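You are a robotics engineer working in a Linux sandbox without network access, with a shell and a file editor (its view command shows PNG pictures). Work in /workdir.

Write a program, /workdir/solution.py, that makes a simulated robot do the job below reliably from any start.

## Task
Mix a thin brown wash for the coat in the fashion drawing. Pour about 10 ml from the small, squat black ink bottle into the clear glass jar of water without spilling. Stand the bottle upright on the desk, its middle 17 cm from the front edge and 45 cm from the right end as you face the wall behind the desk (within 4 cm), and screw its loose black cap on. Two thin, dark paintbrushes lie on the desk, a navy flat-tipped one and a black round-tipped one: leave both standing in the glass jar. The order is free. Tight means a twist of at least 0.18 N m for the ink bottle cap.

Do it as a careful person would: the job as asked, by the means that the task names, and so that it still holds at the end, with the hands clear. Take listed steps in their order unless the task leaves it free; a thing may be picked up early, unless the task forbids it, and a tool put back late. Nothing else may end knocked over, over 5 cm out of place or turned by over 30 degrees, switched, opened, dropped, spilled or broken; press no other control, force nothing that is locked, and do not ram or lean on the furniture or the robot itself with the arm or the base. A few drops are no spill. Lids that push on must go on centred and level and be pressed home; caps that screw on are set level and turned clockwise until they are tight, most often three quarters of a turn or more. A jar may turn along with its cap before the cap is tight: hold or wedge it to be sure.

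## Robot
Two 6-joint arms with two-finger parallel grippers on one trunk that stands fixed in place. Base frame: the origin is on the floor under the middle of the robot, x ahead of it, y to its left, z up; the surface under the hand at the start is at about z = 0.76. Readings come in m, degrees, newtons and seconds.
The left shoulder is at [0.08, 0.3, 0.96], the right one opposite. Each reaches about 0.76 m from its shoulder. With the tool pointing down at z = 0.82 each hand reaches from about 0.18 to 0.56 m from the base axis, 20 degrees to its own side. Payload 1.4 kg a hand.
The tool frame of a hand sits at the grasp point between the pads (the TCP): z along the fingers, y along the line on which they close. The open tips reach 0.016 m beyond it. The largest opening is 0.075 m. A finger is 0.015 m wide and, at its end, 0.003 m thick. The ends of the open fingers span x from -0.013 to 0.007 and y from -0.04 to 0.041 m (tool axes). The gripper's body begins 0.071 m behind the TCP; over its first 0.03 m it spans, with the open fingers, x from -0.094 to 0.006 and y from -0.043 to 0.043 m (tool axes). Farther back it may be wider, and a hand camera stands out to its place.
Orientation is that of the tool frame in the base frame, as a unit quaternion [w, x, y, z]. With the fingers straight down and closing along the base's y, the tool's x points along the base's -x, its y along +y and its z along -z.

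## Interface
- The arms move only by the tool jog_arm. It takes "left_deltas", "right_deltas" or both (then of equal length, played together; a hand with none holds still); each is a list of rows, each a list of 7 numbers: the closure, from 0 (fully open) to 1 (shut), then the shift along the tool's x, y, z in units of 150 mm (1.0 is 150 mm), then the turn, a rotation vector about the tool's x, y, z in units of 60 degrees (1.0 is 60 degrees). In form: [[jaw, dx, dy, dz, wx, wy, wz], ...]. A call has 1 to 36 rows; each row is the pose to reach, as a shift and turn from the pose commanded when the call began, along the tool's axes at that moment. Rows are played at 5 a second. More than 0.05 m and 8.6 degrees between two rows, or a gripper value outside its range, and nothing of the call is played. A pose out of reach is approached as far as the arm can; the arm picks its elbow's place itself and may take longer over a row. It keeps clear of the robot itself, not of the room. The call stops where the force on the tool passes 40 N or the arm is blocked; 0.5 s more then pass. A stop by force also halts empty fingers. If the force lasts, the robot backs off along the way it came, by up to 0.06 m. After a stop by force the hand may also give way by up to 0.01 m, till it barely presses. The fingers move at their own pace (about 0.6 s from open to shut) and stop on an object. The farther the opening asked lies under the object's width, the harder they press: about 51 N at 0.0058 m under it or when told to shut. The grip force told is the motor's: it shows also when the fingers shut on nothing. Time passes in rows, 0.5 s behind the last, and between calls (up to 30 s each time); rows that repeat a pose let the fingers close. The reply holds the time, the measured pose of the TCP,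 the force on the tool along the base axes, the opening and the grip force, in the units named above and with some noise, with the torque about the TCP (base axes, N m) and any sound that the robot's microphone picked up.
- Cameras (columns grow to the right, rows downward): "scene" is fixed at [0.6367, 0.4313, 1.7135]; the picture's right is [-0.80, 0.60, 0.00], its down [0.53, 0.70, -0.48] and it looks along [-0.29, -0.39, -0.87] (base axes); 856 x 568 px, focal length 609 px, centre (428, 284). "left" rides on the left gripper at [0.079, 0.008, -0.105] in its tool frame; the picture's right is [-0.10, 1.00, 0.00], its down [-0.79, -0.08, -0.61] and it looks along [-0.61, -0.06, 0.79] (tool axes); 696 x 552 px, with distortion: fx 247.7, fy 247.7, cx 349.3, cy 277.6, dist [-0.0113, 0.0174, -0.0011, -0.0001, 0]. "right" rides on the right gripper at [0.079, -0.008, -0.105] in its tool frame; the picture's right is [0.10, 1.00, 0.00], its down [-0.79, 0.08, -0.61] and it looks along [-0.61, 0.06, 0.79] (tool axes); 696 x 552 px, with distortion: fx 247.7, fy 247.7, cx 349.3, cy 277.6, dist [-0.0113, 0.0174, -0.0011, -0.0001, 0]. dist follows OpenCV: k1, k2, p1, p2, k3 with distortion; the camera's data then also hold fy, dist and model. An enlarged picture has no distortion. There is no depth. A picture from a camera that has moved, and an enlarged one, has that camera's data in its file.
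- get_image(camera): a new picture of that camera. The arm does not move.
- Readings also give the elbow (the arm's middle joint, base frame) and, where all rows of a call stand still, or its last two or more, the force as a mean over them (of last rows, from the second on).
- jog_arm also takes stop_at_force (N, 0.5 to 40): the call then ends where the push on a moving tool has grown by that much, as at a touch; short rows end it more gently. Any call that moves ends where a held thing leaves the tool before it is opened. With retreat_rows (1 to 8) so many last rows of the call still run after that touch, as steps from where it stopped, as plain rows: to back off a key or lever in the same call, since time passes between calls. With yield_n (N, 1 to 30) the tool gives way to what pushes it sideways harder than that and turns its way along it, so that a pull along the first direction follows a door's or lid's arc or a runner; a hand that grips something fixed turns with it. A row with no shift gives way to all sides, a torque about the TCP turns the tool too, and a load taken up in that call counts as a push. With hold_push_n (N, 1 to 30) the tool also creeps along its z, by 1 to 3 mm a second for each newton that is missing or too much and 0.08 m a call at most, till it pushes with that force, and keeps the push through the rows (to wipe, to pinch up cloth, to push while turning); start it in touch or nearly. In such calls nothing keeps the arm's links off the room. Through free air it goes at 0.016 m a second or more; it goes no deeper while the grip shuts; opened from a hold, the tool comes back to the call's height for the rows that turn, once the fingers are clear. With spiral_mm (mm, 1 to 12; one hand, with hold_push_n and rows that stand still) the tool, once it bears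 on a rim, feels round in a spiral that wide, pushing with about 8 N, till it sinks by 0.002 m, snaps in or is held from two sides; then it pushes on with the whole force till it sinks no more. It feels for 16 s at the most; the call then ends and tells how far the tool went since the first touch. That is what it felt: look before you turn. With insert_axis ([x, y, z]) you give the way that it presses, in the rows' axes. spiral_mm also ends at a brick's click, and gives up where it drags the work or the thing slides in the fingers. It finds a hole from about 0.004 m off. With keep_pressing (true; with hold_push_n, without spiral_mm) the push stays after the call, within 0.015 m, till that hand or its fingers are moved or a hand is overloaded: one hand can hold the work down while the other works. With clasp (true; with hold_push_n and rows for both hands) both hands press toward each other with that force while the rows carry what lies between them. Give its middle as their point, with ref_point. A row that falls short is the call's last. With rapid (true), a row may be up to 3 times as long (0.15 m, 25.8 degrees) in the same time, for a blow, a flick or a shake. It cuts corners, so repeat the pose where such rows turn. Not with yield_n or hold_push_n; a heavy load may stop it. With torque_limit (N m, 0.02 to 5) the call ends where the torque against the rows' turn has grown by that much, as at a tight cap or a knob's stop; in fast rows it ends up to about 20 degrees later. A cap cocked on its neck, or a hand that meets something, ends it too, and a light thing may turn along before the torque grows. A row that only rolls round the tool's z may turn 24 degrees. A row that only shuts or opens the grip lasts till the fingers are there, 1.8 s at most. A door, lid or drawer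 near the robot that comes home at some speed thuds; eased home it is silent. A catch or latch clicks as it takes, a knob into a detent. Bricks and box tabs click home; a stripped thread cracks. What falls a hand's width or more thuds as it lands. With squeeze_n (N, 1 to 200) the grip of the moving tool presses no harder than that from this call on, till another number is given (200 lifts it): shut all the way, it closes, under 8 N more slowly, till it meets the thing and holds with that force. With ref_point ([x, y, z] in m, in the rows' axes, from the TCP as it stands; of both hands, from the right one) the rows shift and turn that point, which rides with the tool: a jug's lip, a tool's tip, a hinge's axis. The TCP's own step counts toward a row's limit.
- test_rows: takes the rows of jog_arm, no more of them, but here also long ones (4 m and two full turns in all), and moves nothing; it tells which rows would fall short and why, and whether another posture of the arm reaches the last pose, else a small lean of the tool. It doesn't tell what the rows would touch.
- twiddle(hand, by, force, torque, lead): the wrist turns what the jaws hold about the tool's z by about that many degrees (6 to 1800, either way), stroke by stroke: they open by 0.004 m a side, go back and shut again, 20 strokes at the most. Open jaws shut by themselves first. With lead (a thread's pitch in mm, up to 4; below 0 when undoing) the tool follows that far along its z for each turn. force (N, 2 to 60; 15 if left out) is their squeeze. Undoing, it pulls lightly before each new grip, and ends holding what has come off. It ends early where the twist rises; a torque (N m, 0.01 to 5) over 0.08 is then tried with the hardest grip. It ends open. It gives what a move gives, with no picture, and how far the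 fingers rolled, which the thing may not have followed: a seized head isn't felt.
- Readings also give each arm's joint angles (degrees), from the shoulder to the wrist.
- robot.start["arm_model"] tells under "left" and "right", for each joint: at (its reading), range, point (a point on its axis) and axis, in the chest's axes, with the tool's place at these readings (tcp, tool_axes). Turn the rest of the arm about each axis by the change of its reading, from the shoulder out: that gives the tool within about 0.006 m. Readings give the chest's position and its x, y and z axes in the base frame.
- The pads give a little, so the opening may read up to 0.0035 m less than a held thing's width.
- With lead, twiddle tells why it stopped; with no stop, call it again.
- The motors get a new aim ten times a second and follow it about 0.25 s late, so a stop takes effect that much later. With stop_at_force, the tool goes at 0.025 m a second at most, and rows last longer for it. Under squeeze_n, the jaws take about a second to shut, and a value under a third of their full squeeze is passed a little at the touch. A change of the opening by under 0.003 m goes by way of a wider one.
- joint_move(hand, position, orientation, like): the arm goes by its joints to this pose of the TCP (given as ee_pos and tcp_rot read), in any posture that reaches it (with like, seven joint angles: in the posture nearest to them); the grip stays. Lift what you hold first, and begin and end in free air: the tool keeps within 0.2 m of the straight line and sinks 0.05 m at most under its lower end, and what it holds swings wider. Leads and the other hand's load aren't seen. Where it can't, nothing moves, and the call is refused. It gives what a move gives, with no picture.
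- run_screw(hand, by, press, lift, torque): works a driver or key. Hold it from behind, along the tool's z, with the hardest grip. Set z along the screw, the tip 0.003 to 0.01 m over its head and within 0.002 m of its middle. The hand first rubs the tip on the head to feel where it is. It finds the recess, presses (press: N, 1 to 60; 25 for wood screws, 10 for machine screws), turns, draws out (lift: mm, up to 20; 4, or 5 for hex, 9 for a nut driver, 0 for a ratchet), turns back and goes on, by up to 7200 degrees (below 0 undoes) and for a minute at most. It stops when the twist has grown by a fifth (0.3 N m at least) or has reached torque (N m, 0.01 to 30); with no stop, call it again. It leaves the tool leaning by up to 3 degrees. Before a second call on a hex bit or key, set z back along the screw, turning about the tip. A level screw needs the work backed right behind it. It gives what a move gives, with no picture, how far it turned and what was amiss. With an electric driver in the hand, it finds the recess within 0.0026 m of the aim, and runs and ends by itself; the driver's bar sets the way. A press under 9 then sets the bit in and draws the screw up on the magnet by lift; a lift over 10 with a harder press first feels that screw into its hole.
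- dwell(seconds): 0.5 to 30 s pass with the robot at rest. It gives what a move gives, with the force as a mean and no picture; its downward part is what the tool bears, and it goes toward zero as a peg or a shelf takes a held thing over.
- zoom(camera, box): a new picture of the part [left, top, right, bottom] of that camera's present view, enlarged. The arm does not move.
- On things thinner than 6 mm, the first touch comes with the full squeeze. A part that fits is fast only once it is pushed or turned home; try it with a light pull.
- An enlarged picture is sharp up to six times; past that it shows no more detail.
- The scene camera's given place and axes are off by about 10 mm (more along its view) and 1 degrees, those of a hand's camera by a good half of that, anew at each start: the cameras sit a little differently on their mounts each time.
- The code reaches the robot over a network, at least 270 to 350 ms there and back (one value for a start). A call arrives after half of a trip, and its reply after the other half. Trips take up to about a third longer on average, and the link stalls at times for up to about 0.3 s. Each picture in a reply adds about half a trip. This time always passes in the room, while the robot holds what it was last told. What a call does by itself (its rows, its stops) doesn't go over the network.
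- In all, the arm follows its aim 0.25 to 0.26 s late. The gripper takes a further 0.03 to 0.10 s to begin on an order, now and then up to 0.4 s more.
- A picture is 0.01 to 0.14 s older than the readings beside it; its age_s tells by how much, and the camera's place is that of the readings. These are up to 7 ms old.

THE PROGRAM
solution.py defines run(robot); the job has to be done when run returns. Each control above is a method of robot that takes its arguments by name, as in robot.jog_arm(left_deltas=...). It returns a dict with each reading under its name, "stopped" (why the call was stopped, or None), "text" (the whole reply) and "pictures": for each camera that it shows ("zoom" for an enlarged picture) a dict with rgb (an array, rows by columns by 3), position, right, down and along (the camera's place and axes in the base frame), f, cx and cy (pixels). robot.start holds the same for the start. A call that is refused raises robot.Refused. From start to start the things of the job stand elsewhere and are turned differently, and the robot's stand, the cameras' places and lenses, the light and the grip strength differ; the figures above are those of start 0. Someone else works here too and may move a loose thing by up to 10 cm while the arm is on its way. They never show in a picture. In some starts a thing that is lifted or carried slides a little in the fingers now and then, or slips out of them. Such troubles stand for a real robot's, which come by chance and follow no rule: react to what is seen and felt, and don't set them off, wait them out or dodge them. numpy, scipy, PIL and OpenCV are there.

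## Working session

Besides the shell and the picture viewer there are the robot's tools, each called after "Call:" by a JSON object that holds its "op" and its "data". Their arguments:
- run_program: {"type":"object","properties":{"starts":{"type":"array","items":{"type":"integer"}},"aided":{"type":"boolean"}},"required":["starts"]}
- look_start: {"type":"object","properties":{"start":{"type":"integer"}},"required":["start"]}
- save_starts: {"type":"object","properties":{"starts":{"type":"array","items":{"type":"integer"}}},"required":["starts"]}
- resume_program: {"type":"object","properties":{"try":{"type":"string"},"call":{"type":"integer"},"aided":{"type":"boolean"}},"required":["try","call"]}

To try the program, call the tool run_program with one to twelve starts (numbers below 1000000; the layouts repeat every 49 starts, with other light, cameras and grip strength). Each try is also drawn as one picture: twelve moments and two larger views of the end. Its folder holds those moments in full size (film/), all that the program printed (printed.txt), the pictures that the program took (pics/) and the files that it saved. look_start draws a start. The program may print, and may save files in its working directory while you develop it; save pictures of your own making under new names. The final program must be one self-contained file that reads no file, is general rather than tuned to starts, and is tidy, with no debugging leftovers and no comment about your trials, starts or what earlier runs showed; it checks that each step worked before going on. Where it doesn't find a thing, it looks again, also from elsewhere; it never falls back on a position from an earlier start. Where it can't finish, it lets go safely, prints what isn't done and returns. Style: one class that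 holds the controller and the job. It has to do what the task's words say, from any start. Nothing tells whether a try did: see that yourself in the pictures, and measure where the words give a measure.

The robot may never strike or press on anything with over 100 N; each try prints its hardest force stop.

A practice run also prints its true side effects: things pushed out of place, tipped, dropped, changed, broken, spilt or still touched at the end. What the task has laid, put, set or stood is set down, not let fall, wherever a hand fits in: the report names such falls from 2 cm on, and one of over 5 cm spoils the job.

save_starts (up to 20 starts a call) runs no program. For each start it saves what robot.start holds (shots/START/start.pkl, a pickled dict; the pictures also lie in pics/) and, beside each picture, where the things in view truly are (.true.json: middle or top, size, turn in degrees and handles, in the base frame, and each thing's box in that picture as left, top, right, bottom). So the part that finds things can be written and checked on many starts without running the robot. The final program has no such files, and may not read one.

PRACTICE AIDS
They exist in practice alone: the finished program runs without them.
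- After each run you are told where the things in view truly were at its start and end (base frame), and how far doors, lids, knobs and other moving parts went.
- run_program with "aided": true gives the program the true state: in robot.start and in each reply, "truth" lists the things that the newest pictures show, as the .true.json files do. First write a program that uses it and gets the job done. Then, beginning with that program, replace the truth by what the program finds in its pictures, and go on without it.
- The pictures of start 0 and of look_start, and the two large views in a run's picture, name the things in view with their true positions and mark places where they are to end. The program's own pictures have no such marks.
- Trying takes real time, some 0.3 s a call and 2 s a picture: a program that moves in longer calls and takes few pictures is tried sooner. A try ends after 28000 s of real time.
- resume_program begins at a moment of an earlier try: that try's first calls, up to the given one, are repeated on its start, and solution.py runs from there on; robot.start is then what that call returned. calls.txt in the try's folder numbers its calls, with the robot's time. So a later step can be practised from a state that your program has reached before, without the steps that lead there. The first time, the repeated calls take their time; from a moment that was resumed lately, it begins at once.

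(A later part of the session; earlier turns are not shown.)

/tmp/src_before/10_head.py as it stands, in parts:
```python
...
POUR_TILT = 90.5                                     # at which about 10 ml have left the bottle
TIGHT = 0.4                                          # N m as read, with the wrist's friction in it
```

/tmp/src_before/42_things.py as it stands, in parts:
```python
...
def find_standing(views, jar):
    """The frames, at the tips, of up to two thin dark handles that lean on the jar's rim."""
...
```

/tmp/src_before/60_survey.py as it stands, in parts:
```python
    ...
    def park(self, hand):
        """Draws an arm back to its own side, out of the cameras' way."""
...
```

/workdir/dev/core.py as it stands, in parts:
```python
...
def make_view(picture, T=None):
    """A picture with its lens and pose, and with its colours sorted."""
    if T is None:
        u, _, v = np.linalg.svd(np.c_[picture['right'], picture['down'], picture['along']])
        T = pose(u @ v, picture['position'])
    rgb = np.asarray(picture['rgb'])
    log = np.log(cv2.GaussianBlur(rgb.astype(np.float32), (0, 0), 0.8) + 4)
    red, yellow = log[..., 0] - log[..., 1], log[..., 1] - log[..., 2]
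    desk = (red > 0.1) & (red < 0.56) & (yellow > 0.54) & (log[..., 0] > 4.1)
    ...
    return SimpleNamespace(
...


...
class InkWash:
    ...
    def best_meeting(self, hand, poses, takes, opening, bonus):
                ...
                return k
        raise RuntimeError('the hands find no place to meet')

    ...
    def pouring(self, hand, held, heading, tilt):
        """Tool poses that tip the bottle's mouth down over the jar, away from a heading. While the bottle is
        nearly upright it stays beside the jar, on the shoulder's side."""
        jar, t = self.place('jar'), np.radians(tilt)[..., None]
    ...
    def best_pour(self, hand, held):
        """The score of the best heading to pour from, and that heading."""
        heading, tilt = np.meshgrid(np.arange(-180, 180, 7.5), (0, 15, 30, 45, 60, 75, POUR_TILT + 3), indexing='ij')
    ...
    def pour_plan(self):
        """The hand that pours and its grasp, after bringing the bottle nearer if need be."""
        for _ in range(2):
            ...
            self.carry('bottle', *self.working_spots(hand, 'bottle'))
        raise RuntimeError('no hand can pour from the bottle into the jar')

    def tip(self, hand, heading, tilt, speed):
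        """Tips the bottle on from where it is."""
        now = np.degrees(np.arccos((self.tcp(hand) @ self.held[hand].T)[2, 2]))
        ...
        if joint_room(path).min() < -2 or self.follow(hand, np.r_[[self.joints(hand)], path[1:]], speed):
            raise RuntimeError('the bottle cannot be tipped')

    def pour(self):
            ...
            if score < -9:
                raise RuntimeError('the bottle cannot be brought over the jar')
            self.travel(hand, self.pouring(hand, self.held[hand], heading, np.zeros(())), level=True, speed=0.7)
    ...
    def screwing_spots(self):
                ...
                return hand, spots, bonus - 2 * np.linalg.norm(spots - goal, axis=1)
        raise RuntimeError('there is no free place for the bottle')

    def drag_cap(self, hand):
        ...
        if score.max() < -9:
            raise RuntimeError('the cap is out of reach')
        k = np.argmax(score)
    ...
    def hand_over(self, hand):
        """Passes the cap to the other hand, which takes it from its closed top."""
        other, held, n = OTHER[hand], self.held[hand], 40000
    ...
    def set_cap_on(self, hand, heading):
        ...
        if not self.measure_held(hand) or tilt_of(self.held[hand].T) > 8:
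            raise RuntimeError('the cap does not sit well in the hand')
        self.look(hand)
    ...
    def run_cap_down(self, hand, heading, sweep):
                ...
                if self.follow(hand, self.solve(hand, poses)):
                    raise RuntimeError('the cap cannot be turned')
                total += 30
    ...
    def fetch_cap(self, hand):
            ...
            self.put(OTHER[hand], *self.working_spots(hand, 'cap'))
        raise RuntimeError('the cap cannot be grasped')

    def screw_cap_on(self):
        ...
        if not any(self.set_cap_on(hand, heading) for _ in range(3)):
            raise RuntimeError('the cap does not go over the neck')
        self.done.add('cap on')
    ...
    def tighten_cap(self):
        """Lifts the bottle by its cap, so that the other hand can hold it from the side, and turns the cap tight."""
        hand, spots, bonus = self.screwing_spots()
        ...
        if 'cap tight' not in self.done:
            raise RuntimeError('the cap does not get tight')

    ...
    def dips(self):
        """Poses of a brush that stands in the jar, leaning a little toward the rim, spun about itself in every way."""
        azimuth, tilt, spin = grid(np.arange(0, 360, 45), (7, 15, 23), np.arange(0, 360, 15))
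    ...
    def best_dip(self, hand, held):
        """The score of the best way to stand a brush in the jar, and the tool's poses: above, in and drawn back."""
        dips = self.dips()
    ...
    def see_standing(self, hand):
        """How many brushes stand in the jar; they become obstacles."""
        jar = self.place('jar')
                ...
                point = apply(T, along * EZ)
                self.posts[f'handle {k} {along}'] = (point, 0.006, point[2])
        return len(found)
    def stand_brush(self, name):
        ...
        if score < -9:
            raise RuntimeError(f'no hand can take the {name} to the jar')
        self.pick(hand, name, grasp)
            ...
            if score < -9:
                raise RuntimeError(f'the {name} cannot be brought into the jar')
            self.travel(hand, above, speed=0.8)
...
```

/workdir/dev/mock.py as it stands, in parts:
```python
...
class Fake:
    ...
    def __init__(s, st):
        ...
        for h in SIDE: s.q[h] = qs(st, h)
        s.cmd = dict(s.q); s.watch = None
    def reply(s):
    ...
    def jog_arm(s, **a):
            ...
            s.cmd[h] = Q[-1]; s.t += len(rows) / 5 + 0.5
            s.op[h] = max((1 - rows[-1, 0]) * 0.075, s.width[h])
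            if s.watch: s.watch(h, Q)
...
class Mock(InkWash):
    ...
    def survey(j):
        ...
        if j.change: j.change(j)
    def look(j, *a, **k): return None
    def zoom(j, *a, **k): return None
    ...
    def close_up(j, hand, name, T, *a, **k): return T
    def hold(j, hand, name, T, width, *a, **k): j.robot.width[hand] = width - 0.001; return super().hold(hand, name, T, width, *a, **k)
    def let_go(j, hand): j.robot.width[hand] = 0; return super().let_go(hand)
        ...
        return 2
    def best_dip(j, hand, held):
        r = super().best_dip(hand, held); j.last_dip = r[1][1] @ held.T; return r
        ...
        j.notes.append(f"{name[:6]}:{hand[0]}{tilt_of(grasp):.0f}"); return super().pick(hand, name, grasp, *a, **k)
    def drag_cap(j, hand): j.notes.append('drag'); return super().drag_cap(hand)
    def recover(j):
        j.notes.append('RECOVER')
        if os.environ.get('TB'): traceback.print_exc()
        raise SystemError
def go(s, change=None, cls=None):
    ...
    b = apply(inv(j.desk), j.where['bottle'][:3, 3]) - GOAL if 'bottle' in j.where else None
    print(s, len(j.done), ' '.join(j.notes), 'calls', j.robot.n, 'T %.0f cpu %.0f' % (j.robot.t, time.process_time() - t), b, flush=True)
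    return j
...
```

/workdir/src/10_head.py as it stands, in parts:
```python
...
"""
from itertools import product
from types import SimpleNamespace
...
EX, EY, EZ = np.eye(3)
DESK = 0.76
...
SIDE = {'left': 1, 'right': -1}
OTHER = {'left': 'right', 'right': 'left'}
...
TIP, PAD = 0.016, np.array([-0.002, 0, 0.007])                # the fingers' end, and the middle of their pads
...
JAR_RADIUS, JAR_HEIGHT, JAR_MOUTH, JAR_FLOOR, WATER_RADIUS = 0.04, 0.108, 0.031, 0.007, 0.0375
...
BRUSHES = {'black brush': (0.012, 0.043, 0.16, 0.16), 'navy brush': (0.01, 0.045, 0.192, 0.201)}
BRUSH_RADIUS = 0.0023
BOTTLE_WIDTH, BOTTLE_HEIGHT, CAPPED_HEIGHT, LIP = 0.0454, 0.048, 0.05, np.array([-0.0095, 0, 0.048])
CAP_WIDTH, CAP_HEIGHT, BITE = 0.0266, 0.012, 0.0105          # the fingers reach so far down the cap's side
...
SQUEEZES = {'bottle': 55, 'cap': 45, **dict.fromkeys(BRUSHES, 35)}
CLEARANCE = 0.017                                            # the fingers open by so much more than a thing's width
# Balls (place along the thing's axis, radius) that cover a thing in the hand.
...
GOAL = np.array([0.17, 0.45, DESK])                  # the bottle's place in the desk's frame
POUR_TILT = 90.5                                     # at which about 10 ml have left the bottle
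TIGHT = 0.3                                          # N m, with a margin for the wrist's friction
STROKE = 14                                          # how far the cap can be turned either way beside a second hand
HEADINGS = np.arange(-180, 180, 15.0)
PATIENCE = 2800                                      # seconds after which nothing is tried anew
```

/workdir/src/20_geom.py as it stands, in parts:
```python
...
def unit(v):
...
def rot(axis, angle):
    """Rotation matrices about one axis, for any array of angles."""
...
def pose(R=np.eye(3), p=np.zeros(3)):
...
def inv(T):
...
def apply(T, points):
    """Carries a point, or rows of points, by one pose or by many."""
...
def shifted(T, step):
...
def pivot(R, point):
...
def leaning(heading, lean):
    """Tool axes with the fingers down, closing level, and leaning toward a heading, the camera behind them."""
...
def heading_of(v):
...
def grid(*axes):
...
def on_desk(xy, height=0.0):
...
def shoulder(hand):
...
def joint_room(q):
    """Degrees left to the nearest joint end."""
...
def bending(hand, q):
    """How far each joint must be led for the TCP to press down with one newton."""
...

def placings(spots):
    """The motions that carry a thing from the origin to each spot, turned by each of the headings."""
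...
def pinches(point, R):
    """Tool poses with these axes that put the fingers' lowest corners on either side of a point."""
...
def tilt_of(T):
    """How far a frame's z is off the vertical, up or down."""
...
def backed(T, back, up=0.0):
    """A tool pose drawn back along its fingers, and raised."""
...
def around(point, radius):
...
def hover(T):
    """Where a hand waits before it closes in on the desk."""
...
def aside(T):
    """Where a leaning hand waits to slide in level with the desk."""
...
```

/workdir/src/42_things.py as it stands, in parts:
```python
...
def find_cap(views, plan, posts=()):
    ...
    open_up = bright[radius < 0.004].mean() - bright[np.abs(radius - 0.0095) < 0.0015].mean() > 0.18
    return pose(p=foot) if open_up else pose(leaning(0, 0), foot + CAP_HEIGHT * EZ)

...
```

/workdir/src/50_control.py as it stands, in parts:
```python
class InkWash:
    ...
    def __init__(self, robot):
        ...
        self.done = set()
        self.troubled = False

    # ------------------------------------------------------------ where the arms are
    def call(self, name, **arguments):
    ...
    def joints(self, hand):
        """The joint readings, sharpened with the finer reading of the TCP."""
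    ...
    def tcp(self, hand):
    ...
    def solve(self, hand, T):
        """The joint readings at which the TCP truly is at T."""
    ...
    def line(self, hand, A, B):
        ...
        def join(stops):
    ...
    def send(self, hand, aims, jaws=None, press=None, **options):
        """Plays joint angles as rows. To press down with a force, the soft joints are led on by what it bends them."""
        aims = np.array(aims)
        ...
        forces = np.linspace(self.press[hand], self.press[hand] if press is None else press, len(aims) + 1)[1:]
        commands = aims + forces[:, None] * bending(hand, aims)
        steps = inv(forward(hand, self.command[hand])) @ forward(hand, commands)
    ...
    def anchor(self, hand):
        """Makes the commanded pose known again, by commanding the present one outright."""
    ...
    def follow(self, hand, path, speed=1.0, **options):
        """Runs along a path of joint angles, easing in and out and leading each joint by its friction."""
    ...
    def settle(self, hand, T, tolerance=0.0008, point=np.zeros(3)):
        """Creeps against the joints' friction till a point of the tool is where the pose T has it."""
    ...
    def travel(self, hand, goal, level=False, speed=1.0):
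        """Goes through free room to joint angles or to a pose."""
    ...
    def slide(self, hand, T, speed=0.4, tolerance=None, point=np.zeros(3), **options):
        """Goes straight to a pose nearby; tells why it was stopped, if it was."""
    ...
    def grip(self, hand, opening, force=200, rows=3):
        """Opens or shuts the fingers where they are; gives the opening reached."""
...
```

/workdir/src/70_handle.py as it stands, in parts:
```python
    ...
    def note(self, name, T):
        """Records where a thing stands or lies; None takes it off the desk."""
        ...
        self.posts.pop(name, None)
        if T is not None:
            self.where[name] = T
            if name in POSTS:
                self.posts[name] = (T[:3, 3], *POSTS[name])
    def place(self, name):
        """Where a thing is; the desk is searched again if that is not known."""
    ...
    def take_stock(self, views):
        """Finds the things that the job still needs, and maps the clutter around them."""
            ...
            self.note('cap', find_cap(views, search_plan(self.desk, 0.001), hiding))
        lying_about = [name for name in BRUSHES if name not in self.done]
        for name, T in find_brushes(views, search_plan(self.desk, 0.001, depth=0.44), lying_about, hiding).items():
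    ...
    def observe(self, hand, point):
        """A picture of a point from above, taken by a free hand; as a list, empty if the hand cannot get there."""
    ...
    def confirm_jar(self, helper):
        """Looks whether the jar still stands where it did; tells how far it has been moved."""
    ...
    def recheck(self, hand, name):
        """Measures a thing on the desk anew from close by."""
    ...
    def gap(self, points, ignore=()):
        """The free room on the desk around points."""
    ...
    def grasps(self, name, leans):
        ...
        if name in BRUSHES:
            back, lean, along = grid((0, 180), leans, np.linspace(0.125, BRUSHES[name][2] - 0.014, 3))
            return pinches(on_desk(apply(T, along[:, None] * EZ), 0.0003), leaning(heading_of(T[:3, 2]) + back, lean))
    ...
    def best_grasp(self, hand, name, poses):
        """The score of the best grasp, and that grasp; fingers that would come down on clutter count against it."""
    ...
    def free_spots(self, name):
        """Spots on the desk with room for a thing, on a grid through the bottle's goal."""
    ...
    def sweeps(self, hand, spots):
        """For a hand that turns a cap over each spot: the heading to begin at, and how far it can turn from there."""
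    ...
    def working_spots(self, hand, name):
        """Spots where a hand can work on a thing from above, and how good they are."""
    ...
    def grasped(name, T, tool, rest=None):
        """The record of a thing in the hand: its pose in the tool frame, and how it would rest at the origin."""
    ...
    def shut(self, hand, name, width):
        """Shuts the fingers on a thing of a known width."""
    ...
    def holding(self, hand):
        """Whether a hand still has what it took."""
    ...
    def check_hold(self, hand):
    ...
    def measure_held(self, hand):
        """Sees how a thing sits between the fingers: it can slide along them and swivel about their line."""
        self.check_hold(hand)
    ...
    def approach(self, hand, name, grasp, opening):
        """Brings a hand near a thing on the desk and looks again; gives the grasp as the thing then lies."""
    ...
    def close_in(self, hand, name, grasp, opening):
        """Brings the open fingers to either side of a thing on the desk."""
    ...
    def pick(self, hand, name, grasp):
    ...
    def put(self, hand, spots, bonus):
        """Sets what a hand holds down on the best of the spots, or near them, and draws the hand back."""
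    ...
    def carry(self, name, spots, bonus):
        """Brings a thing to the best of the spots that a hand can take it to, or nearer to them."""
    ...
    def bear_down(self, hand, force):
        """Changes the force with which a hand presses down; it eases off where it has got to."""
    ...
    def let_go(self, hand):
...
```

```bash
cd /workdir && cat > dev/ed.py <<'EOF'
def edit(p, *pairs):
    s=open(p).read()
    for a,b in pairs:
        assert s.count(a)==1, (p,a,s.count(a))
        s=s.replace(a,b)
    open(p,'w').write(s)
def between(p,a,b,new):
    s=open(p).read(); i=s.index(a); j=s.index(b,i) if b else len(s)
    open(p,'w').write(s[:i]+new+s[j:])
EOF
cat > src/80_job.py <<'EOF'

    # ------------------------------------------------------------ pouring

    def pouring(self, hand, held, heading, tilt):
        """Tool poses that tip the bottle's mouth down over the jar, away from a heading. While the bottle is
        nearly upright it stays beside the jar, on the shoulder's side."""
        jar, t = self.place('jar'), np.radians(tilt)[..., None]
        home = (shoulder(hand) - jar) * (1, 1, 0)
        beside = max(np.linalg.norm(home) - 0.44, 0.08) * np.maximum(1 - t / np.radians(50), 0) * unit(home)
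        height = JAR_HEIGHT + 0.009 + BOTTLE_HEIGHT * np.maximum(np.cos(t), 0) + (BOTTLE_WIDTH / 2 + LIP[0]) * np.sin(t)
        R = rot(EZ, heading) @ rot(EY, -tilt)
        return pose(R, jar + beside + 0.008 * rot(EZ, heading)[..., 0] + height * EZ - R @ LIP) @ inv(held.T)

    def best_pour(self, hand, held):
        """The score of the best heading to pour from, and that heading."""
        heading, tilt = np.meshgrid(np.arange(-180, 180, 7.5), (0, 15, 30, 45, 60, 75, POUR_TILT + 3), indexing='ij')
        poses = self.pouring(hand, held, heading, tilt)
        score = self.ease(hand, poses, BOTTLE_WIDTH, ('bottle', 'other'), 0.004, loaded=False)
        score -= np.nan_to_num(np.abs(np.diff(self.solve(hand, poses), axis=1)).max((1, 2))) / 40
        return score.max(), heading[np.argmax(score), 0]

    def pour_plan(self):
        """The hand that pours and its grasp, after bringing the bottle nearer if need be."""
        for _ in range(3):
            plans = []
            for hand, lean in product(SIDE, (-8, 0, 8)):
                poses = self.grasps('bottle', [lean])
                score, grasp = self.best_grasp(hand, 'bottle', poses)
                pour = self.best_pour(hand, self.grasped('bottle', self.where['bottle'], poses[0]))[0]
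                plans.append((score + pour - abs(lean) / 30, pour, hand, grasp))
            score, _, hand, grasp = max(plans, key=lambda plan: plan[0])
            if score > -9:
                return hand, grasp
            _, pour, hand, _ = max(plans, key=lambda plan: plan[1])
            if pour < -9:
                break
            self.carry('bottle', *self.working_spots(hand, 'bottle'))
        raise RuntimeError('no hand can pour from the bottle into the jar')

    def tipped(self, hand):
        return np.degrees(np.arccos(np.clip((self.tcp(hand) @ self.held[hand].T)[2, 2], -1, 1)))

    def tip(self, hand, heading, tilt, speed):
        """Tips the bottle on from where it is."""
        tilts = np.linspace(self.tipped(hand), tilt, 3 + int(abs(tilt - self.tipped(hand))))
        path = self.solve(hand, self.pouring(hand, self.held[hand], np.full(len(tilts), heading), tilts))
        if joint_room(path).min() < -2 or self.follow(hand, np.r_[[self.joints(hand)], path[1:]], speed):
            raise RuntimeError('the bottle cannot be tipped')

    def pour(self):
        """Tips the bottle over the jar to the angle at which 10 ml have run out, and stands it ready for its cap."""
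        hand, grasp = self.pour_plan()
        spots = self.capping_spots()
        self.pick(hand, 'bottle', grasp)
        for _ in range(4):
            self.measure_held(hand)
            score, heading = self.best_pour(hand, self.held[hand])
            if score < -9:
                raise RuntimeError('the bottle cannot be brought over the jar')
            self.travel(hand, self.pouring(hand, self.held[hand], heading, np.zeros(())), level=True, speed=0.7)
            if self.confirm_jar(OTHER[hand]) < 0.004:
                break
            spots = self.capping_spots()
        try:
            self.measure_held(hand)
            self.tip(hand, heading, 55, 0.6)
            if not self.measure_held(hand):
                raise RuntimeError('the bottle does not sit well in the hand')
            self.tip(hand, heading, 70, 0.3)
            self.settle(hand, self.pouring(hand, self.held[hand], heading, np.array(70.0)), 0.0015)
            self.tip(hand, heading, 82, 0.06)
            self.measure_held(hand)
            self.tip(hand, heading, POUR_TILT, 0.06)
            if self.tipped(hand) < POUR_TILT - 0.7:
                self.tip(hand, heading, 2 * POUR_TILT - self.tipped(hand), 0.06)
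            self.call('dwell', seconds=5)
            self.check_hold(hand)
            self.done.add('ink poured')
        finally:
            if self.holding(hand):
                self.tip(hand, heading, 0, 0.6)
        self.put(hand, *spots)

    # ------------------------------------------------------------ fetching the cap

    def drag_cap(self, hand):
        """Draws a far cap nearer with the shut fingertips, the hand lying on its side; tells whether it could."""
        cap = on_desk(self.place('cap'))
        toward = heading_of(cap - shoulder(hand))
        heading, lean, roll = grid(toward + np.arange(-45, 46, 7.5), np.arange(35, 71, 2.5), (-90, 90))
        R, way = leaning(heading, lean) @ rot(EZ, roll), rot(EZ, heading)[..., 0]
        poses = pose(R, cap + 0.004 * way + 0.0065 * EZ - TIP * R[..., 2])
        waits, ends = shifted(poses, 0.04 * EZ - 0.05 * way), shifted(poses, -DRAG * way)
        score = self.ease(hand, np.stack([waits, shifted(poses, 0.015 * EZ), poses, ends], 1), 0, ('desk', 'other', 'cap'))
        track = cap - way[:, None] * np.linspace(0.02, DRAG, 7)[:, None]
        score += np.minimum(self.gap(track, ['cap']) / 0.02, 1).mean(1) - lean / 40 - np.abs(heading - toward) / 60
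        if score.max() < -9:
            return False
        k = np.argmax(score)
        self.park(OTHER[hand])
        self.confirm_jar(OTHER[hand])
        self.jaw[hand] = 0.04
        self.travel(hand, waits[k])
        self.look(hand)
        self.recheck(hand, 'cap')
        begin, self.jaw[hand] = shifted(poses[k], on_desk(self.place('cap')) - cap), 0
        self.shift(hand, shifted(begin, 0.015 * EZ), tolerance=0.0015, point=TIP * EZ)
        self.shift(hand, begin, 0.15, tolerance=0.001, point=TIP * EZ)
        self.shift(hand, shifted(begin, -DRAG * way[k]), 0.15)
        self.shift(hand, shifted(self.tcp(hand), 0.012 * EZ + 0.004 * way[k]), 0.15)
        self.shift(hand, shifted(self.tcp(hand), 0.03 * EZ - 0.03 * way[k]))
        self.grip(hand, 0.04)
        self.note('cap', shifted(self.where['cap'], (0.007 - DRAG) * way[k]))
        self.recheck(hand, 'cap')
        return True

    def meeting(self, hand):
        """A tool pose at which a hand holds out the cap, and one in the cap's frame for the other to take it."""
        other, n = OTHER[hand], 40000
        R = leaning(self.random.uniform(-150, 150, n), self.random.uniform(0, 100, n))
        gives = pose(R @ rot(EZ, self.random.uniform(-180, 180, n)),
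                     self.random.uniform((0.24, -0.16, DESK + 0.04), (0.55, 0.16, DESK + 0.19), (n, 3)))
        takes = pose(rot(EZ, self.random.choice((-90, 90), n)), (CAP_HEIGHT - TIP) * EZ)
        q, p = (self.solve(arm, np.stack([T, backed(T, 0.05)], 1))
                for arm, T in ((hand, gives), (other, gives @ self.held[hand].T @ takes)))
        rough = np.minimum(np.minimum(joint_room(q).min(1), joint_room(p).min(1)) / 15, 1)
        rough = np.where(rough > 0.2, rough + 3 * (DESK - gives[:, 2, 3]), -99)
        best = np.argsort(-rough)[:300]
        room = np.minimum(self.room(hand, q[best].reshape(-1, 6), ignore=('other',)),
                          self.room(other, p[best].reshape(-1, 6), 0.045, ('other',))).reshape(len(best), -1).min(1)
        score = rough[best] + np.where(room > 0.01, np.minimum(room / 0.03, 1), -99)
        for k in best[np.argsort(-score)[:np.sum(score > -9)]]:
            if min(self.room(other, p[k], 0.045, loaded=False, other=mine).min() for mine in q[k]) > 0.002:
                return gives[k], takes[k]
        raise RuntimeError('the hands find no place to meet')

    def hand_over(self, hand):
        """Passes the cap to the other hand, which takes it from its closed top."""
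        other, held = OTHER[hand], self.held[hand]
        self.measure_held(hand)
        give, take = self.meeting(hand)
        self.travel(hand, give)
        self.measure_held(hand)
        self.jaw[other] = CAP_WIDTH + 0.02
        self.travel(other, backed(self.tcp(hand) @ held.T @ take, 0.05))
        self.measure_held(hand)
        T = self.tcp(hand) @ held.T
        self.shift(other, backed(T @ take, 0.025), tolerance=0.0015)
        self.shift(other, T @ take, 0.25, tolerance=0.0008)
        self.hold(other, 'cap', T, cap_at(on_desk((0, 0), CAP_HEIGHT)))
        self.let_go(hand)
        self.shift(hand, backed(self.tcp(hand), 0.05))
        self.check_hold(other)
        self.park(hand)

    def turn_cap_over(self, hand):
        """Gets a cap that lies open side up into a hand, by way of the other; tells whether they could reach it."""
        for _ in range(3):
            score, grasp = self.best_grasp(OTHER[hand], 'cap', self.grasps('cap', np.arange(0, 53, 2.5)))
            if score > 0:
                self.pick(OTHER[hand], 'cap', grasp)
                self.hand_over(OTHER[hand])
                return True
            if not self.drag_cap(OTHER[hand]):
                break
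        return False

    def fetch_cap(self, hand):
        """Gets the cap into a hand, open side away from it."""
        self.place('cap')
        if self.where['cap'][2, 2] > 0:
            if self.turn_cap_over(hand):
                return
            if not self.turn_cap_over(OTHER[hand]):
                raise RuntimeError('the cap is out of reach')
            self.put(OTHER[hand], *self.working_spots(hand, 'cap'))
        for _ in range(3):
            score, grasp = self.best_grasp(hand, 'cap', self.grasps('cap', [0]))
            if score > 0:
                return self.pick(hand, 'cap', grasp)
            self.carry('cap', *self.working_spots(hand, 'cap'))
        raise RuntimeError('the cap cannot be grasped')

    # ------------------------------------------------------------ screwing the cap on

    def capping_spots(self):
        """Spots near the goal where the cap can be screwed on, if possible also tightened, and how good they are."""
        for hand in sorted(SIDE, key=lambda hand: np.linalg.norm(shoulder(hand) - apply(self.desk, GOAL))):
            spots, bonus = self.working_spots(hand, 'bottle')
            if len(spots):
                return self.bracing_spots(spots, bonus)
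        raise RuntimeError('there is no free place for the bottle')

    def capping_plan(self):
        """The hand that turns the cap, its heading at the start of a stroke, and the stroke's angle."""
        for _ in range(3):
            spot = on_desk(self.place('bottle'))
            plans = [(hand, *(values[0] for values in self.sweeps(hand, spot[None]))) for hand in SIDE]
            plans = [plan for plan in plans if plan[2] >= 90]
            if plans:
                return min(plans, key=lambda plan: np.linalg.norm(shoulder(plan[0]) - apply(self.desk, GOAL)))
            self.carry('bottle', *self.capping_spots())
        raise RuntimeError('no hand can turn the cap')

    def over_neck(self, hand, heading, height):
        """The tool pose that holds the cap level over the bottle, with its top at a height."""
        return cap_at(on_desk(self.place('bottle'), height), heading) @ inv(self.held[hand].T)

    def lay_cap_on(self, hand, heading):
        """Lays the cap on the bottle's neck; tells whether it has gone over it."""
        self.travel(hand, self.over_neck(hand, heading, 0.12))
        if not self.measure_held(hand) or tilt_of(self.held[hand].T) > 15:
            raise RuntimeError('the cap does not sit well in the hand')
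        self.look(hand)
        self.recheck(hand, 'bottle')
        self.shift(hand, self.over_neck(hand, heading, 0.085), 0.6)
        self.measure_held(hand)
        self.recheck(hand, 'bottle')
        rim = apply(self.held[hand].T, CAP_HEIGHT * EZ)
        self.shift(hand, self.over_neck(hand, heading, 0.065), tolerance=0.0006, point=rim)
        self.shift(hand, self.over_neck(hand, heading, 0.053), 0.15)
        self.bear_down(hand, 6)
        self.bear_down(hand, 10)
        if (self.tcp(hand) @ self.held[hand].T)[2, 3] > DESK + 0.0565:
            self.bear_down(hand, 0)
            self.shift(hand, self.over_neck(hand, heading, 0.1), 0.3)
            return False
        return True

    def turn_cap(self, hand, heading, sweep):
        """Turns the cap clockwise, pressing on it so that the desk holds the bottle, and lets go of it."""
        held = self.held[hand]
        try:
            self.bear_down(hand, 14)
            poses = cap_at((self.tcp(hand) @ held.T)[:3, 3], heading - np.linspace(0, sweep, 60)) @ inv(held.T)
            if self.follow(hand, self.solve(hand, poses)):
                raise RuntimeError('the cap cannot be turned')
        finally:
            self.bear_down(hand, 0)
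            self.note('bottle', pose(p=on_desk((self.tcp(hand) @ held.T)[:3, 3])))
            self.let_go(hand)
            self.slide(hand, hover(self.tcp(hand)))

    def start_cap(self):
        """Sets the cap on the bottle and gives it its first turn."""
        hand, heading, sweep = self.capping_plan()
        self.fetch_cap(hand)
        if not any(self.lay_cap_on(hand, heading) for _ in range(3)):
            raise RuntimeError('the cap does not go over the neck')
        self.done.add('cap on')
        self.turn_cap(hand, heading, sweep)
        self.turned += sweep

    def run_cap_down(self):
        """Turns the cap to the end of its thread, where the bottle begins to turn along."""
        while self.turned < THREAD:
            hand, heading, sweep = self.capping_plan()
            sweep = min(sweep, THREAD + 15 - self.turned)
            self.park(OTHER[hand])
            grasp = cap_at(on_desk(self.place('bottle'), CAPPED_HEIGHT - BITE + TIP), heading)
            self.close_in(hand, 'bottle', grasp, CAP_WIDTH + CLEARANCE)
            self.hold(hand, 'cap', cap_at(self.place('bottle') + CAPPED_HEIGHT * EZ))
            self.turn_cap(hand, heading, sweep)
            self.turned += sweep
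        self.recheck(hand, 'bottle')
        self.done.add('cap screwed down')

    # ------------------------------------------------------------ tightening the cap

    def best_brace(self, spot):
        """How well one hand can turn the cap of a bottle at a spot while the other, facing it, holds the body:
        the score, the turning hand, its tool pose at the start of a stroke, and the other's tool pose."""
        heading, lean, low = grid(np.arange(-180, 180, 7.5), (-30, -40), (50, 54))
        R = leaning(heading + np.array([[STROKE], [-STROKE]]), lean)
        first, last = pose(R, spot + 0.0425 * EZ - TIP * R[..., 2])
        holds = pinches(spot + 0.01 * EZ - 0.004 * rot(EZ, heading)[..., 0], leaning(heading, low))
        turns, holds = np.stack([first, last, hover(first)], 1), np.stack([holds, aside(holds), hover(holds)], 1)
        plans = []
        for hand in SIDE:
            score = self.ease(OTHER[hand], holds, BOTTLE_WIDTH + 0.02, ('bottle', 'other', 'desk'))
            good = np.nonzero(score > 0)[0]
            if len(good):
                score[good] += self.ease(hand, turns[good], CAP_WIDTH + 0.014, ('bottle', 'other'), 0.005, loaded=False)
            plans += [(score[k] - 2, hand, k) for k in good if score[k] > 0]
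        for score, hand, k in sorted(plans, reverse=True)[:12]:
            q, p = self.solve(hand, turns[k]), self.solve(OTHER[hand], holds[k])
            if all(self.room(hand, q[:n], CAP_WIDTH, ('bottle', 'fingers'), False, p[j]).min() > 0.002
                   for n, j in ((2, 0), (3, 1))):
                return score, hand, first[k], holds[k, 0]
        return -99, None, None, None

    def bracing_spots(self, spots, bonus):
        """The best few of some spots, near the goal, at which the cap can be tightened; all if there is none."""
        far = np.linalg.norm(spots - apply(self.desk, GOAL), axis=1)
        bonus = bonus - 4 * far + 1.5 * (far < 0.021)
        good = list(islice((k for k in np.argsort(-bonus)[:150] if self.best_brace(spots[k])[0] > 0.8), 3))
        return (spots[good], bonus[good]) if good else (spots, bonus)

    def twist(self, hand):
        return self.now[hand + '_torque'][2]

    def ratchet(self, hand):
        """Turns the cap while the other hand holds the bottle, and back with the bottle let go, till two strokes
        in a row have ended at the twist of a tight cap."""
        other, begin, tight = OTHER[hand], self.tcp(hand), 0
        angles = np.linspace(0, 2 * STROKE, 29)
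        path = self.solve(hand, pivot(rot(EZ, -angles), apply(begin, TIP * EZ)) @ begin)
        for _ in range(18):
            self.shut(other, 'bottle', BOTTLE_WIDTH)
            for k in range(0, 28, 4):
                if self.follow(hand, path[k:k + 5], 0.3) or self.twist(hand) > TIGHT:
                    break
            tight = tight + 1 if self.twist(hand) > TIGHT else 0
            self.send(hand, [self.joints(hand)] * 2)
            self.grip(other, BOTTLE_WIDTH + 0.014)
            if tight == 2:
                return
            self.follow(hand, path[k + 4::-1], 0.6)
        raise RuntimeError('the cap does not get tight')

    def tighten_cap(self):
        for _ in range(3):
            score, hand, turn, hold = self.best_brace(on_desk(self.place('bottle')))
            if score > -9:
                break
            spots = self.free_spots('bottle')
            self.carry('bottle', *self.bracing_spots(spots, np.zeros(len(spots))))
        else:
            raise RuntimeError('the hands cannot both reach the bottle')
        other, turn = OTHER[hand], inv(self.where['bottle']) @ turn
        self.park(hand)
        self.confirm_jar(hand)
        hold = self.approach(other, 'bottle', hold, BOTTLE_WIDTH + 0.02)
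        self.shift(other, aside(hold))
        self.close_in(hand, 'bottle', self.where['bottle'] @ turn, CAP_WIDTH + 0.014)
        try:
            self.shut(hand, 'cap', CAP_WIDTH)
            self.shift(other, hold, 0.25, tolerance=0.001, point=TIP * EZ)
            self.ratchet(hand)
            self.done.add('cap tight')
        finally:
            self.grip(other, BOTTLE_WIDTH + 0.02)
            self.slide(other, aside(hold))
            self.grip(hand, CAP_WIDTH + 0.014)
            self.slide(hand, hover(self.tcp(hand)))
        self.recheck(hand, 'bottle')
        self.park(hand)
        self.park(other)

    def stand_bottle(self):
        offsets = np.stack(grid(*[np.linspace(-0.016, 0.016, 5)] * 2, [0]), -1)
        for _ in range(4):
            if np.linalg.norm((self.place('bottle') - apply(self.desk, GOAL))[:2]) < 0.027:
                return self.done.add('bottle in its place')
            self.carry('bottle', apply(self.desk, GOAL + offsets), -100 * np.linalg.norm(offsets, axis=1))
        raise RuntimeError('the bottle cannot be brought to its place')

    # ------------------------------------------------------------ the brushes

    def dips(self):
        """Poses of a brush that stands in the jar, leaning a little toward the rim, spun about itself in every way."""
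        azimuth, tilt, spin = grid(np.arange(0, 360, 45), (7, 15, 23), HEADINGS)
        tips = self.place('jar') - 0.065 * np.tan(np.radians(tilt))[:, None] * rot(EZ, azimuth)[..., 0]
        return pose(rot(EZ, azimuth) @ rot(EY, tilt) @ rot(EZ, spin - azimuth), tips + (JAR_FLOOR + 0.002) * EZ)

    def best_dip(self, hand, held):
        """The score of the best way to stand a brush in the jar, and the tool's poses: above, in and drawn back."""
        dips = self.dips()
        inside = dips @ inv(held.T)
        poses = np.stack([shifted(inside, 0.125 * dips[:, :3, 2]), inside, backed(inside, 0.03, 0.02)], 1)
        rough = np.minimum(joint_room(self.solve(hand, poses)).min(1) / 15, 1) - tilt_of(dips) / 60
        best = np.argsort(-rough + self.random.uniform(0, 0.3, len(rough)))[:60]
        score = self.ease(hand, poses[best], 0.02, ('other',), 0.005, loaded=False) - tilt_of(dips[best]) / 60
        return score.max(), poses[best[np.argmax(score)]]

    def brush_grips(self, name):
        """The grasps with which a brush can be stood in the jar, wherever it lies, as score, hand and tool pose."""
        grasps, grips = self.grasps(name, np.arange(-30, 51, 10)), []
        for hand, grasp in product(SIDE, grasps[(inv(self.where[name]) @ grasps)[:, 2, 3] > 0.11]):
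            score = self.best_dip(hand, self.grasped(name, self.where[name], grasp))[0] - tilt_of(grasp) / 100
            if score > -9:
                grips.append((score, hand, grasp))
        return sorted(grips, key=lambda grip: -grip[0])

    def brush_ease(self, hand, grasps):
        return self.ease(hand, np.stack([grasps, hover(grasps)], 1), 2 * BRUSH_RADIUS + CLEARANCE, ('desk', 'other'))

    def brush_plan(self, name):
        """The hand and the grasp that take a brush to the jar, after laying it down anew if need be."""
        for _ in range(3):
            grips = self.brush_grips(name)
            if not grips:
                break
            scores = [score + self.brush_ease(hand, grasp[None])[0] for score, hand, grasp in grips]
            if max(scores) > -9:
                return grips[np.argmax(scores)][1:]
            spots = self.free_spots(name)
            moves, bonus = placings(spots) @ pose(p=self.place(name) * (-1, -1, 0)), -9.0
            for score, hand, grasp in grips[:4]:
                ease = np.full(len(moves), -99.0)
                best = np.argsort(-joint_room(self.solve(hand, hover(moves @ grasp))))[:1000]
                ease[best] = self.brush_ease(hand, moves[best] @ grasp)
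                bonus = np.maximum(bonus, score + 2 * ease)
            self.carry(name, spots, bonus.reshape(len(spots), -1))
        raise RuntimeError(f'no hand can take the {name} to the jar')

    def count_standing(self):
        """How many brushes stand in the jar; they become obstacles."""
        jar = self.place('jar')
        hand = min(SIDE, key=lambda hand: np.linalg.norm(shoulder(hand) - jar))
        self.park(OTHER[hand])
        views = self.observe(hand, jar + 0.1 * EZ)
        self.park(hand)
        views.append(self.zoom('scene', self.scene, around(jar + 0.1 * EZ, 0.11), 140))
        found = find_standing([view for view in views if view is not None], jar)
        for k, T in enumerate(found):
            for along in (0.125, 0.14, 0.16) + (0.18, 0.2) * (len(found) > 1):
                point = apply(T, along * EZ)
                self.posts[f'handle {k} {along}'] = (point, 0.006, point[2])
        return len(found)

    def dip_brush(self, name):
        """Takes a brush off the desk, lowers it into the jar and lets go of it there."""
        hand, grasp = self.brush_plan(name)
        self.pick(hand, name, grasp)
        for _ in range(4):
            self.measure_held(hand)
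            score, (above, inside, away) = self.best_dip(hand, self.held[hand])
            if score < -9:
                raise RuntimeError(f'the {name} cannot be brought into the jar')
            self.travel(hand, above, speed=0.8)
            if self.confirm_jar(OTHER[hand]) < 0.004:
                break
        self.check_hold(hand)
        self.settle(hand, above, 0.002)
        if self.slide(hand, inside, 0.35, tolerance=0.002):
            self.shift(hand, above)
            raise RuntimeError(f'the {name} does not go into the jar')
        self.let_go(hand)
        self.shift(hand, away, 0.3)

    def stand_brush(self, name):
        others = sum(f'{other} in the jar' in self.done for other in BRUSHES)
        if name in self.where or self.count_standing() <= others:
            self.dip_brush(name)
            if self.count_standing() <= others:
                raise RuntimeError(f'the {name} is not to be seen in the jar')
        self.done.add(f'{name} in the jar')

    # ------------------------------------------------------------ the job

    def recover(self):
        """Sets down what the hands hold and draws them back; where the things are has to be seen anew."""
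        for hand in sorted(SIDE, key=self.holding):
            self.anchor(hand)
            if self.holding(hand):
                spots = self.free_spots(self.held[hand].name)
                self.put(hand, spots, -5 * np.linalg.norm(spots - self.tcp(hand)[:3, 3], axis=1))
            elif self.room(hand, self.joints(hand))[0] < 0.02:
                self.slide(hand, hover(self.tcp(hand)))
            self.park(hand)
        self.where.clear()
        self.troubled = False

    def attempt(self, step, *arguments):
        """Runs a step, after clearing up behind one that failed."""
        try:
            if self.troubled:
                self.recover()
            step(*arguments)
        except (RuntimeError, self.robot.Refused) as trouble:
            print(f'Trouble: {trouble}.')
            self.troubled = True

    def begin(self):
        self.take_stock(self.survey())
        self.done.add('desk surveyed')

    def work(self):
        steps = (('desk surveyed', None, self.begin),
                 ('ink poured', 'desk surveyed', self.pour),
                 ('cap on', 'desk surveyed', self.start_cap),
                 ('cap screwed down', 'cap on', self.run_cap_down),
                 ('cap tight', 'cap screwed down', self.tighten_cap),
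                 ('bottle in its place', 'desk surveyed', self.stand_bottle),
                 *((f'{name} in the jar', 'desk surveyed', self.stand_brush, name) for name in BRUSHES))
        for goal, need, *step in steps:
            for _ in range(6):
                if goal not in self.done and need in self.done | {None} and self.now['time_s'] < PATIENCE:
                    self.attempt(*step)
        for hand in SIDE:
            self.attempt(self.park, hand)
        missing = [step[0] for step in steps if step[0] not in self.done]
        print('Not done: ' + ', '.join(missing) + '.' if missing else 'The job is done.')
EOF
python3 - <<'EOF'
import sys; sys.path.insert(0,'dev')
from ed import *
edit('src/10_head.py',("from itertools import product","from itertools import islice, product"),
("STROKE = 14 ","THREAD = 400                                         # more than the cap turns from the neck to its seat\nDRAG = 0.08                                          # how far a cap out of reach is drawn at a time\nSTROKE = 14 "),
("TIGHT = 0.3 ","TIGHT = 0.4 "),
("CLEARANCE = 0.017 ","WEIGHTS = {'bottle': 0.9}\nCLEARANCE = 0.017 "))
edit('src/20_geom.py',('def placings(spots):','''def cap_at(top, heading=0.0):
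    """The frame of a cap with its opening down."""
    return pose(leaning(heading, 0), top)


def placings(spots):'''))
edit('src/42_things.py',("pose(leaning(0, 0), foot + CAP_HEIGHT * EZ)","cap_at(foot + CAP_HEIGHT * EZ)"))
edit('src/50_control.py',("        self.troubled = False\n","        self.turned = 0                                      # how far the cap has been screwed on\n        self.troubled = False\n"),
('''"""Plays joint angles as rows. To press down with a force, the soft joints are led on by what it bends them."""''',
 '''"""Plays joint angles as rows. The soft joints are led on by what a load, or pressing down, bends them."""'''),
("        commands = aims + forces[:, None] * bending(hand, aims)","        weight = WEIGHTS.get(self.held[hand].name, 0) if self.held[hand] else 0\n        commands = aims + (forces[:, None] - weight) * bending(hand, aims)"))
edit('src/70_handle.py',
("grid((0, 180), leans, np.linspace(0.125, BRUSHES[name][2] - 0.014, 3))","grid((0, 180), leans, np.linspace(0.08, BRUSHES[name][2] - 0.014, 5))"),
("lying_about = [name for name in BRUSHES if name not in self.done]","lying_about = [name for name in BRUSHES if f'{name} in the jar' not in self.done]"),
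("""        if T is not None:
            held.T = inv(self.tcp(hand)) @ T
        return T is not None""","""        if T is None:
            return False
        slid = inv(self.tcp(hand) @ held.T) @ T
        if held.name != 'bottle' or tilt_of(slid) > 3 or np.linalg.norm(slid[:3, 3]) > 0.0025:
            held.T = held.T @ slid
        return True"""),
('''"""Sees how a thing sits between the fingers: it can slide along them and swivel about their line."""''',
 '''"""Sees how a thing sits between the fingers: it can slide along them and swivel about their line. The
        bottle's outline tells that only roughly, so small changes of it are passed over."""'''))
between('dev/mock.py','    def hold(j,','    def best_dip','''    def shut(j, hand, name, width): j.robot.width[hand] = width - 0.001; super().shut(hand, name, width); j.robot.width[hand] = 0; j.robot.keep[hand] = width - 0.001
    def twist(j, hand): return 1
    def tighten_cap(j):
        b = j.best_brace(on_desk(j.place('bottle'))); j.notes.append('brace%.1f%s' % (b[0], (b[1] or '-')[0])); super().tighten_cap()
    def count_standing(j):
        hand = min(SIDE, key=lambda hand: np.linalg.norm(shoulder(hand) - j.place('jar'))); j.park(OTHER[hand])
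        assert j.observe(hand, j.place('jar') + 0.1 * EZ) , 'cannot observe'
        j.park(hand)
        for along in (0.125, 0.14, 0.16):
            p = apply(j.last_dip, along * EZ); p = p + 0.6 * (p - j.place('jar')) * (1, 1, 0); j.posts[f'h{along}'] = (p, 0.006, p[2])
        return 2
''')
edit('dev/mock.py',("s.cmd = dict(s.q); s.watch = None","s.cmd = dict(s.q); s.watch = None; s.keep = {h: 0 for h in SIDE}"),
("            s.op[h] = max((1 - rows[-1, 0]) * 0.075, s.width[h])","            if rows[-1, 0] < 0.99: s.keep[h] = 0\n            s.op[h] = max((1 - rows[-1, 0]) * 0.075, s.width[h], s.keep[h])"),
("    def drag_cap(j, hand): j.notes.append('drag'); return super().drag_cap(hand)","    def drag_cap(j, hand): r = super().drag_cap(hand); j.notes.append(('drag' if r else 'nodrag') + hand[0]); return r"),
("""    def recover(j):
        j.notes.append('RECOVER')
        if os.environ.get('TB'): traceback.print_exc()
        raise SystemError""","""    def attempt(j, step, *a):
        try: step(*a)
        except (RuntimeError, Refused) as e:
            j.notes.append('TROUBLE ' + str(e))
            if os.environ.get('TB'): traceback.print_exc()
            raise SystemError"""),
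("    def look(j, *a, **k): return None","    def look(j, *a, **k): return 1"),
("j.robot.t, time.process_time() - t), b,","j.robot.t, time.process_time() - t), None if b is None else np.round(b[:2] * 1000),"))
EOF
dev/build.sh; export OMP_NUM_THREADS=1; TB=1 dev/py dev/mock.py 0 2
```

```text
built
The job is done.
0 8 bottle:r8 cap:l43 brace1.2r bottle:r0 black :l10 navy b:r0 calls 131 T 400 cpu 11 [-0. -0.]
The job is done.
2 8 bottle:r8 dragl cap:l43 brace0.9r bottle:r0 black :l20 navy b:r10 calls 142 T 438 cpu 15 [-0. -0.]
```

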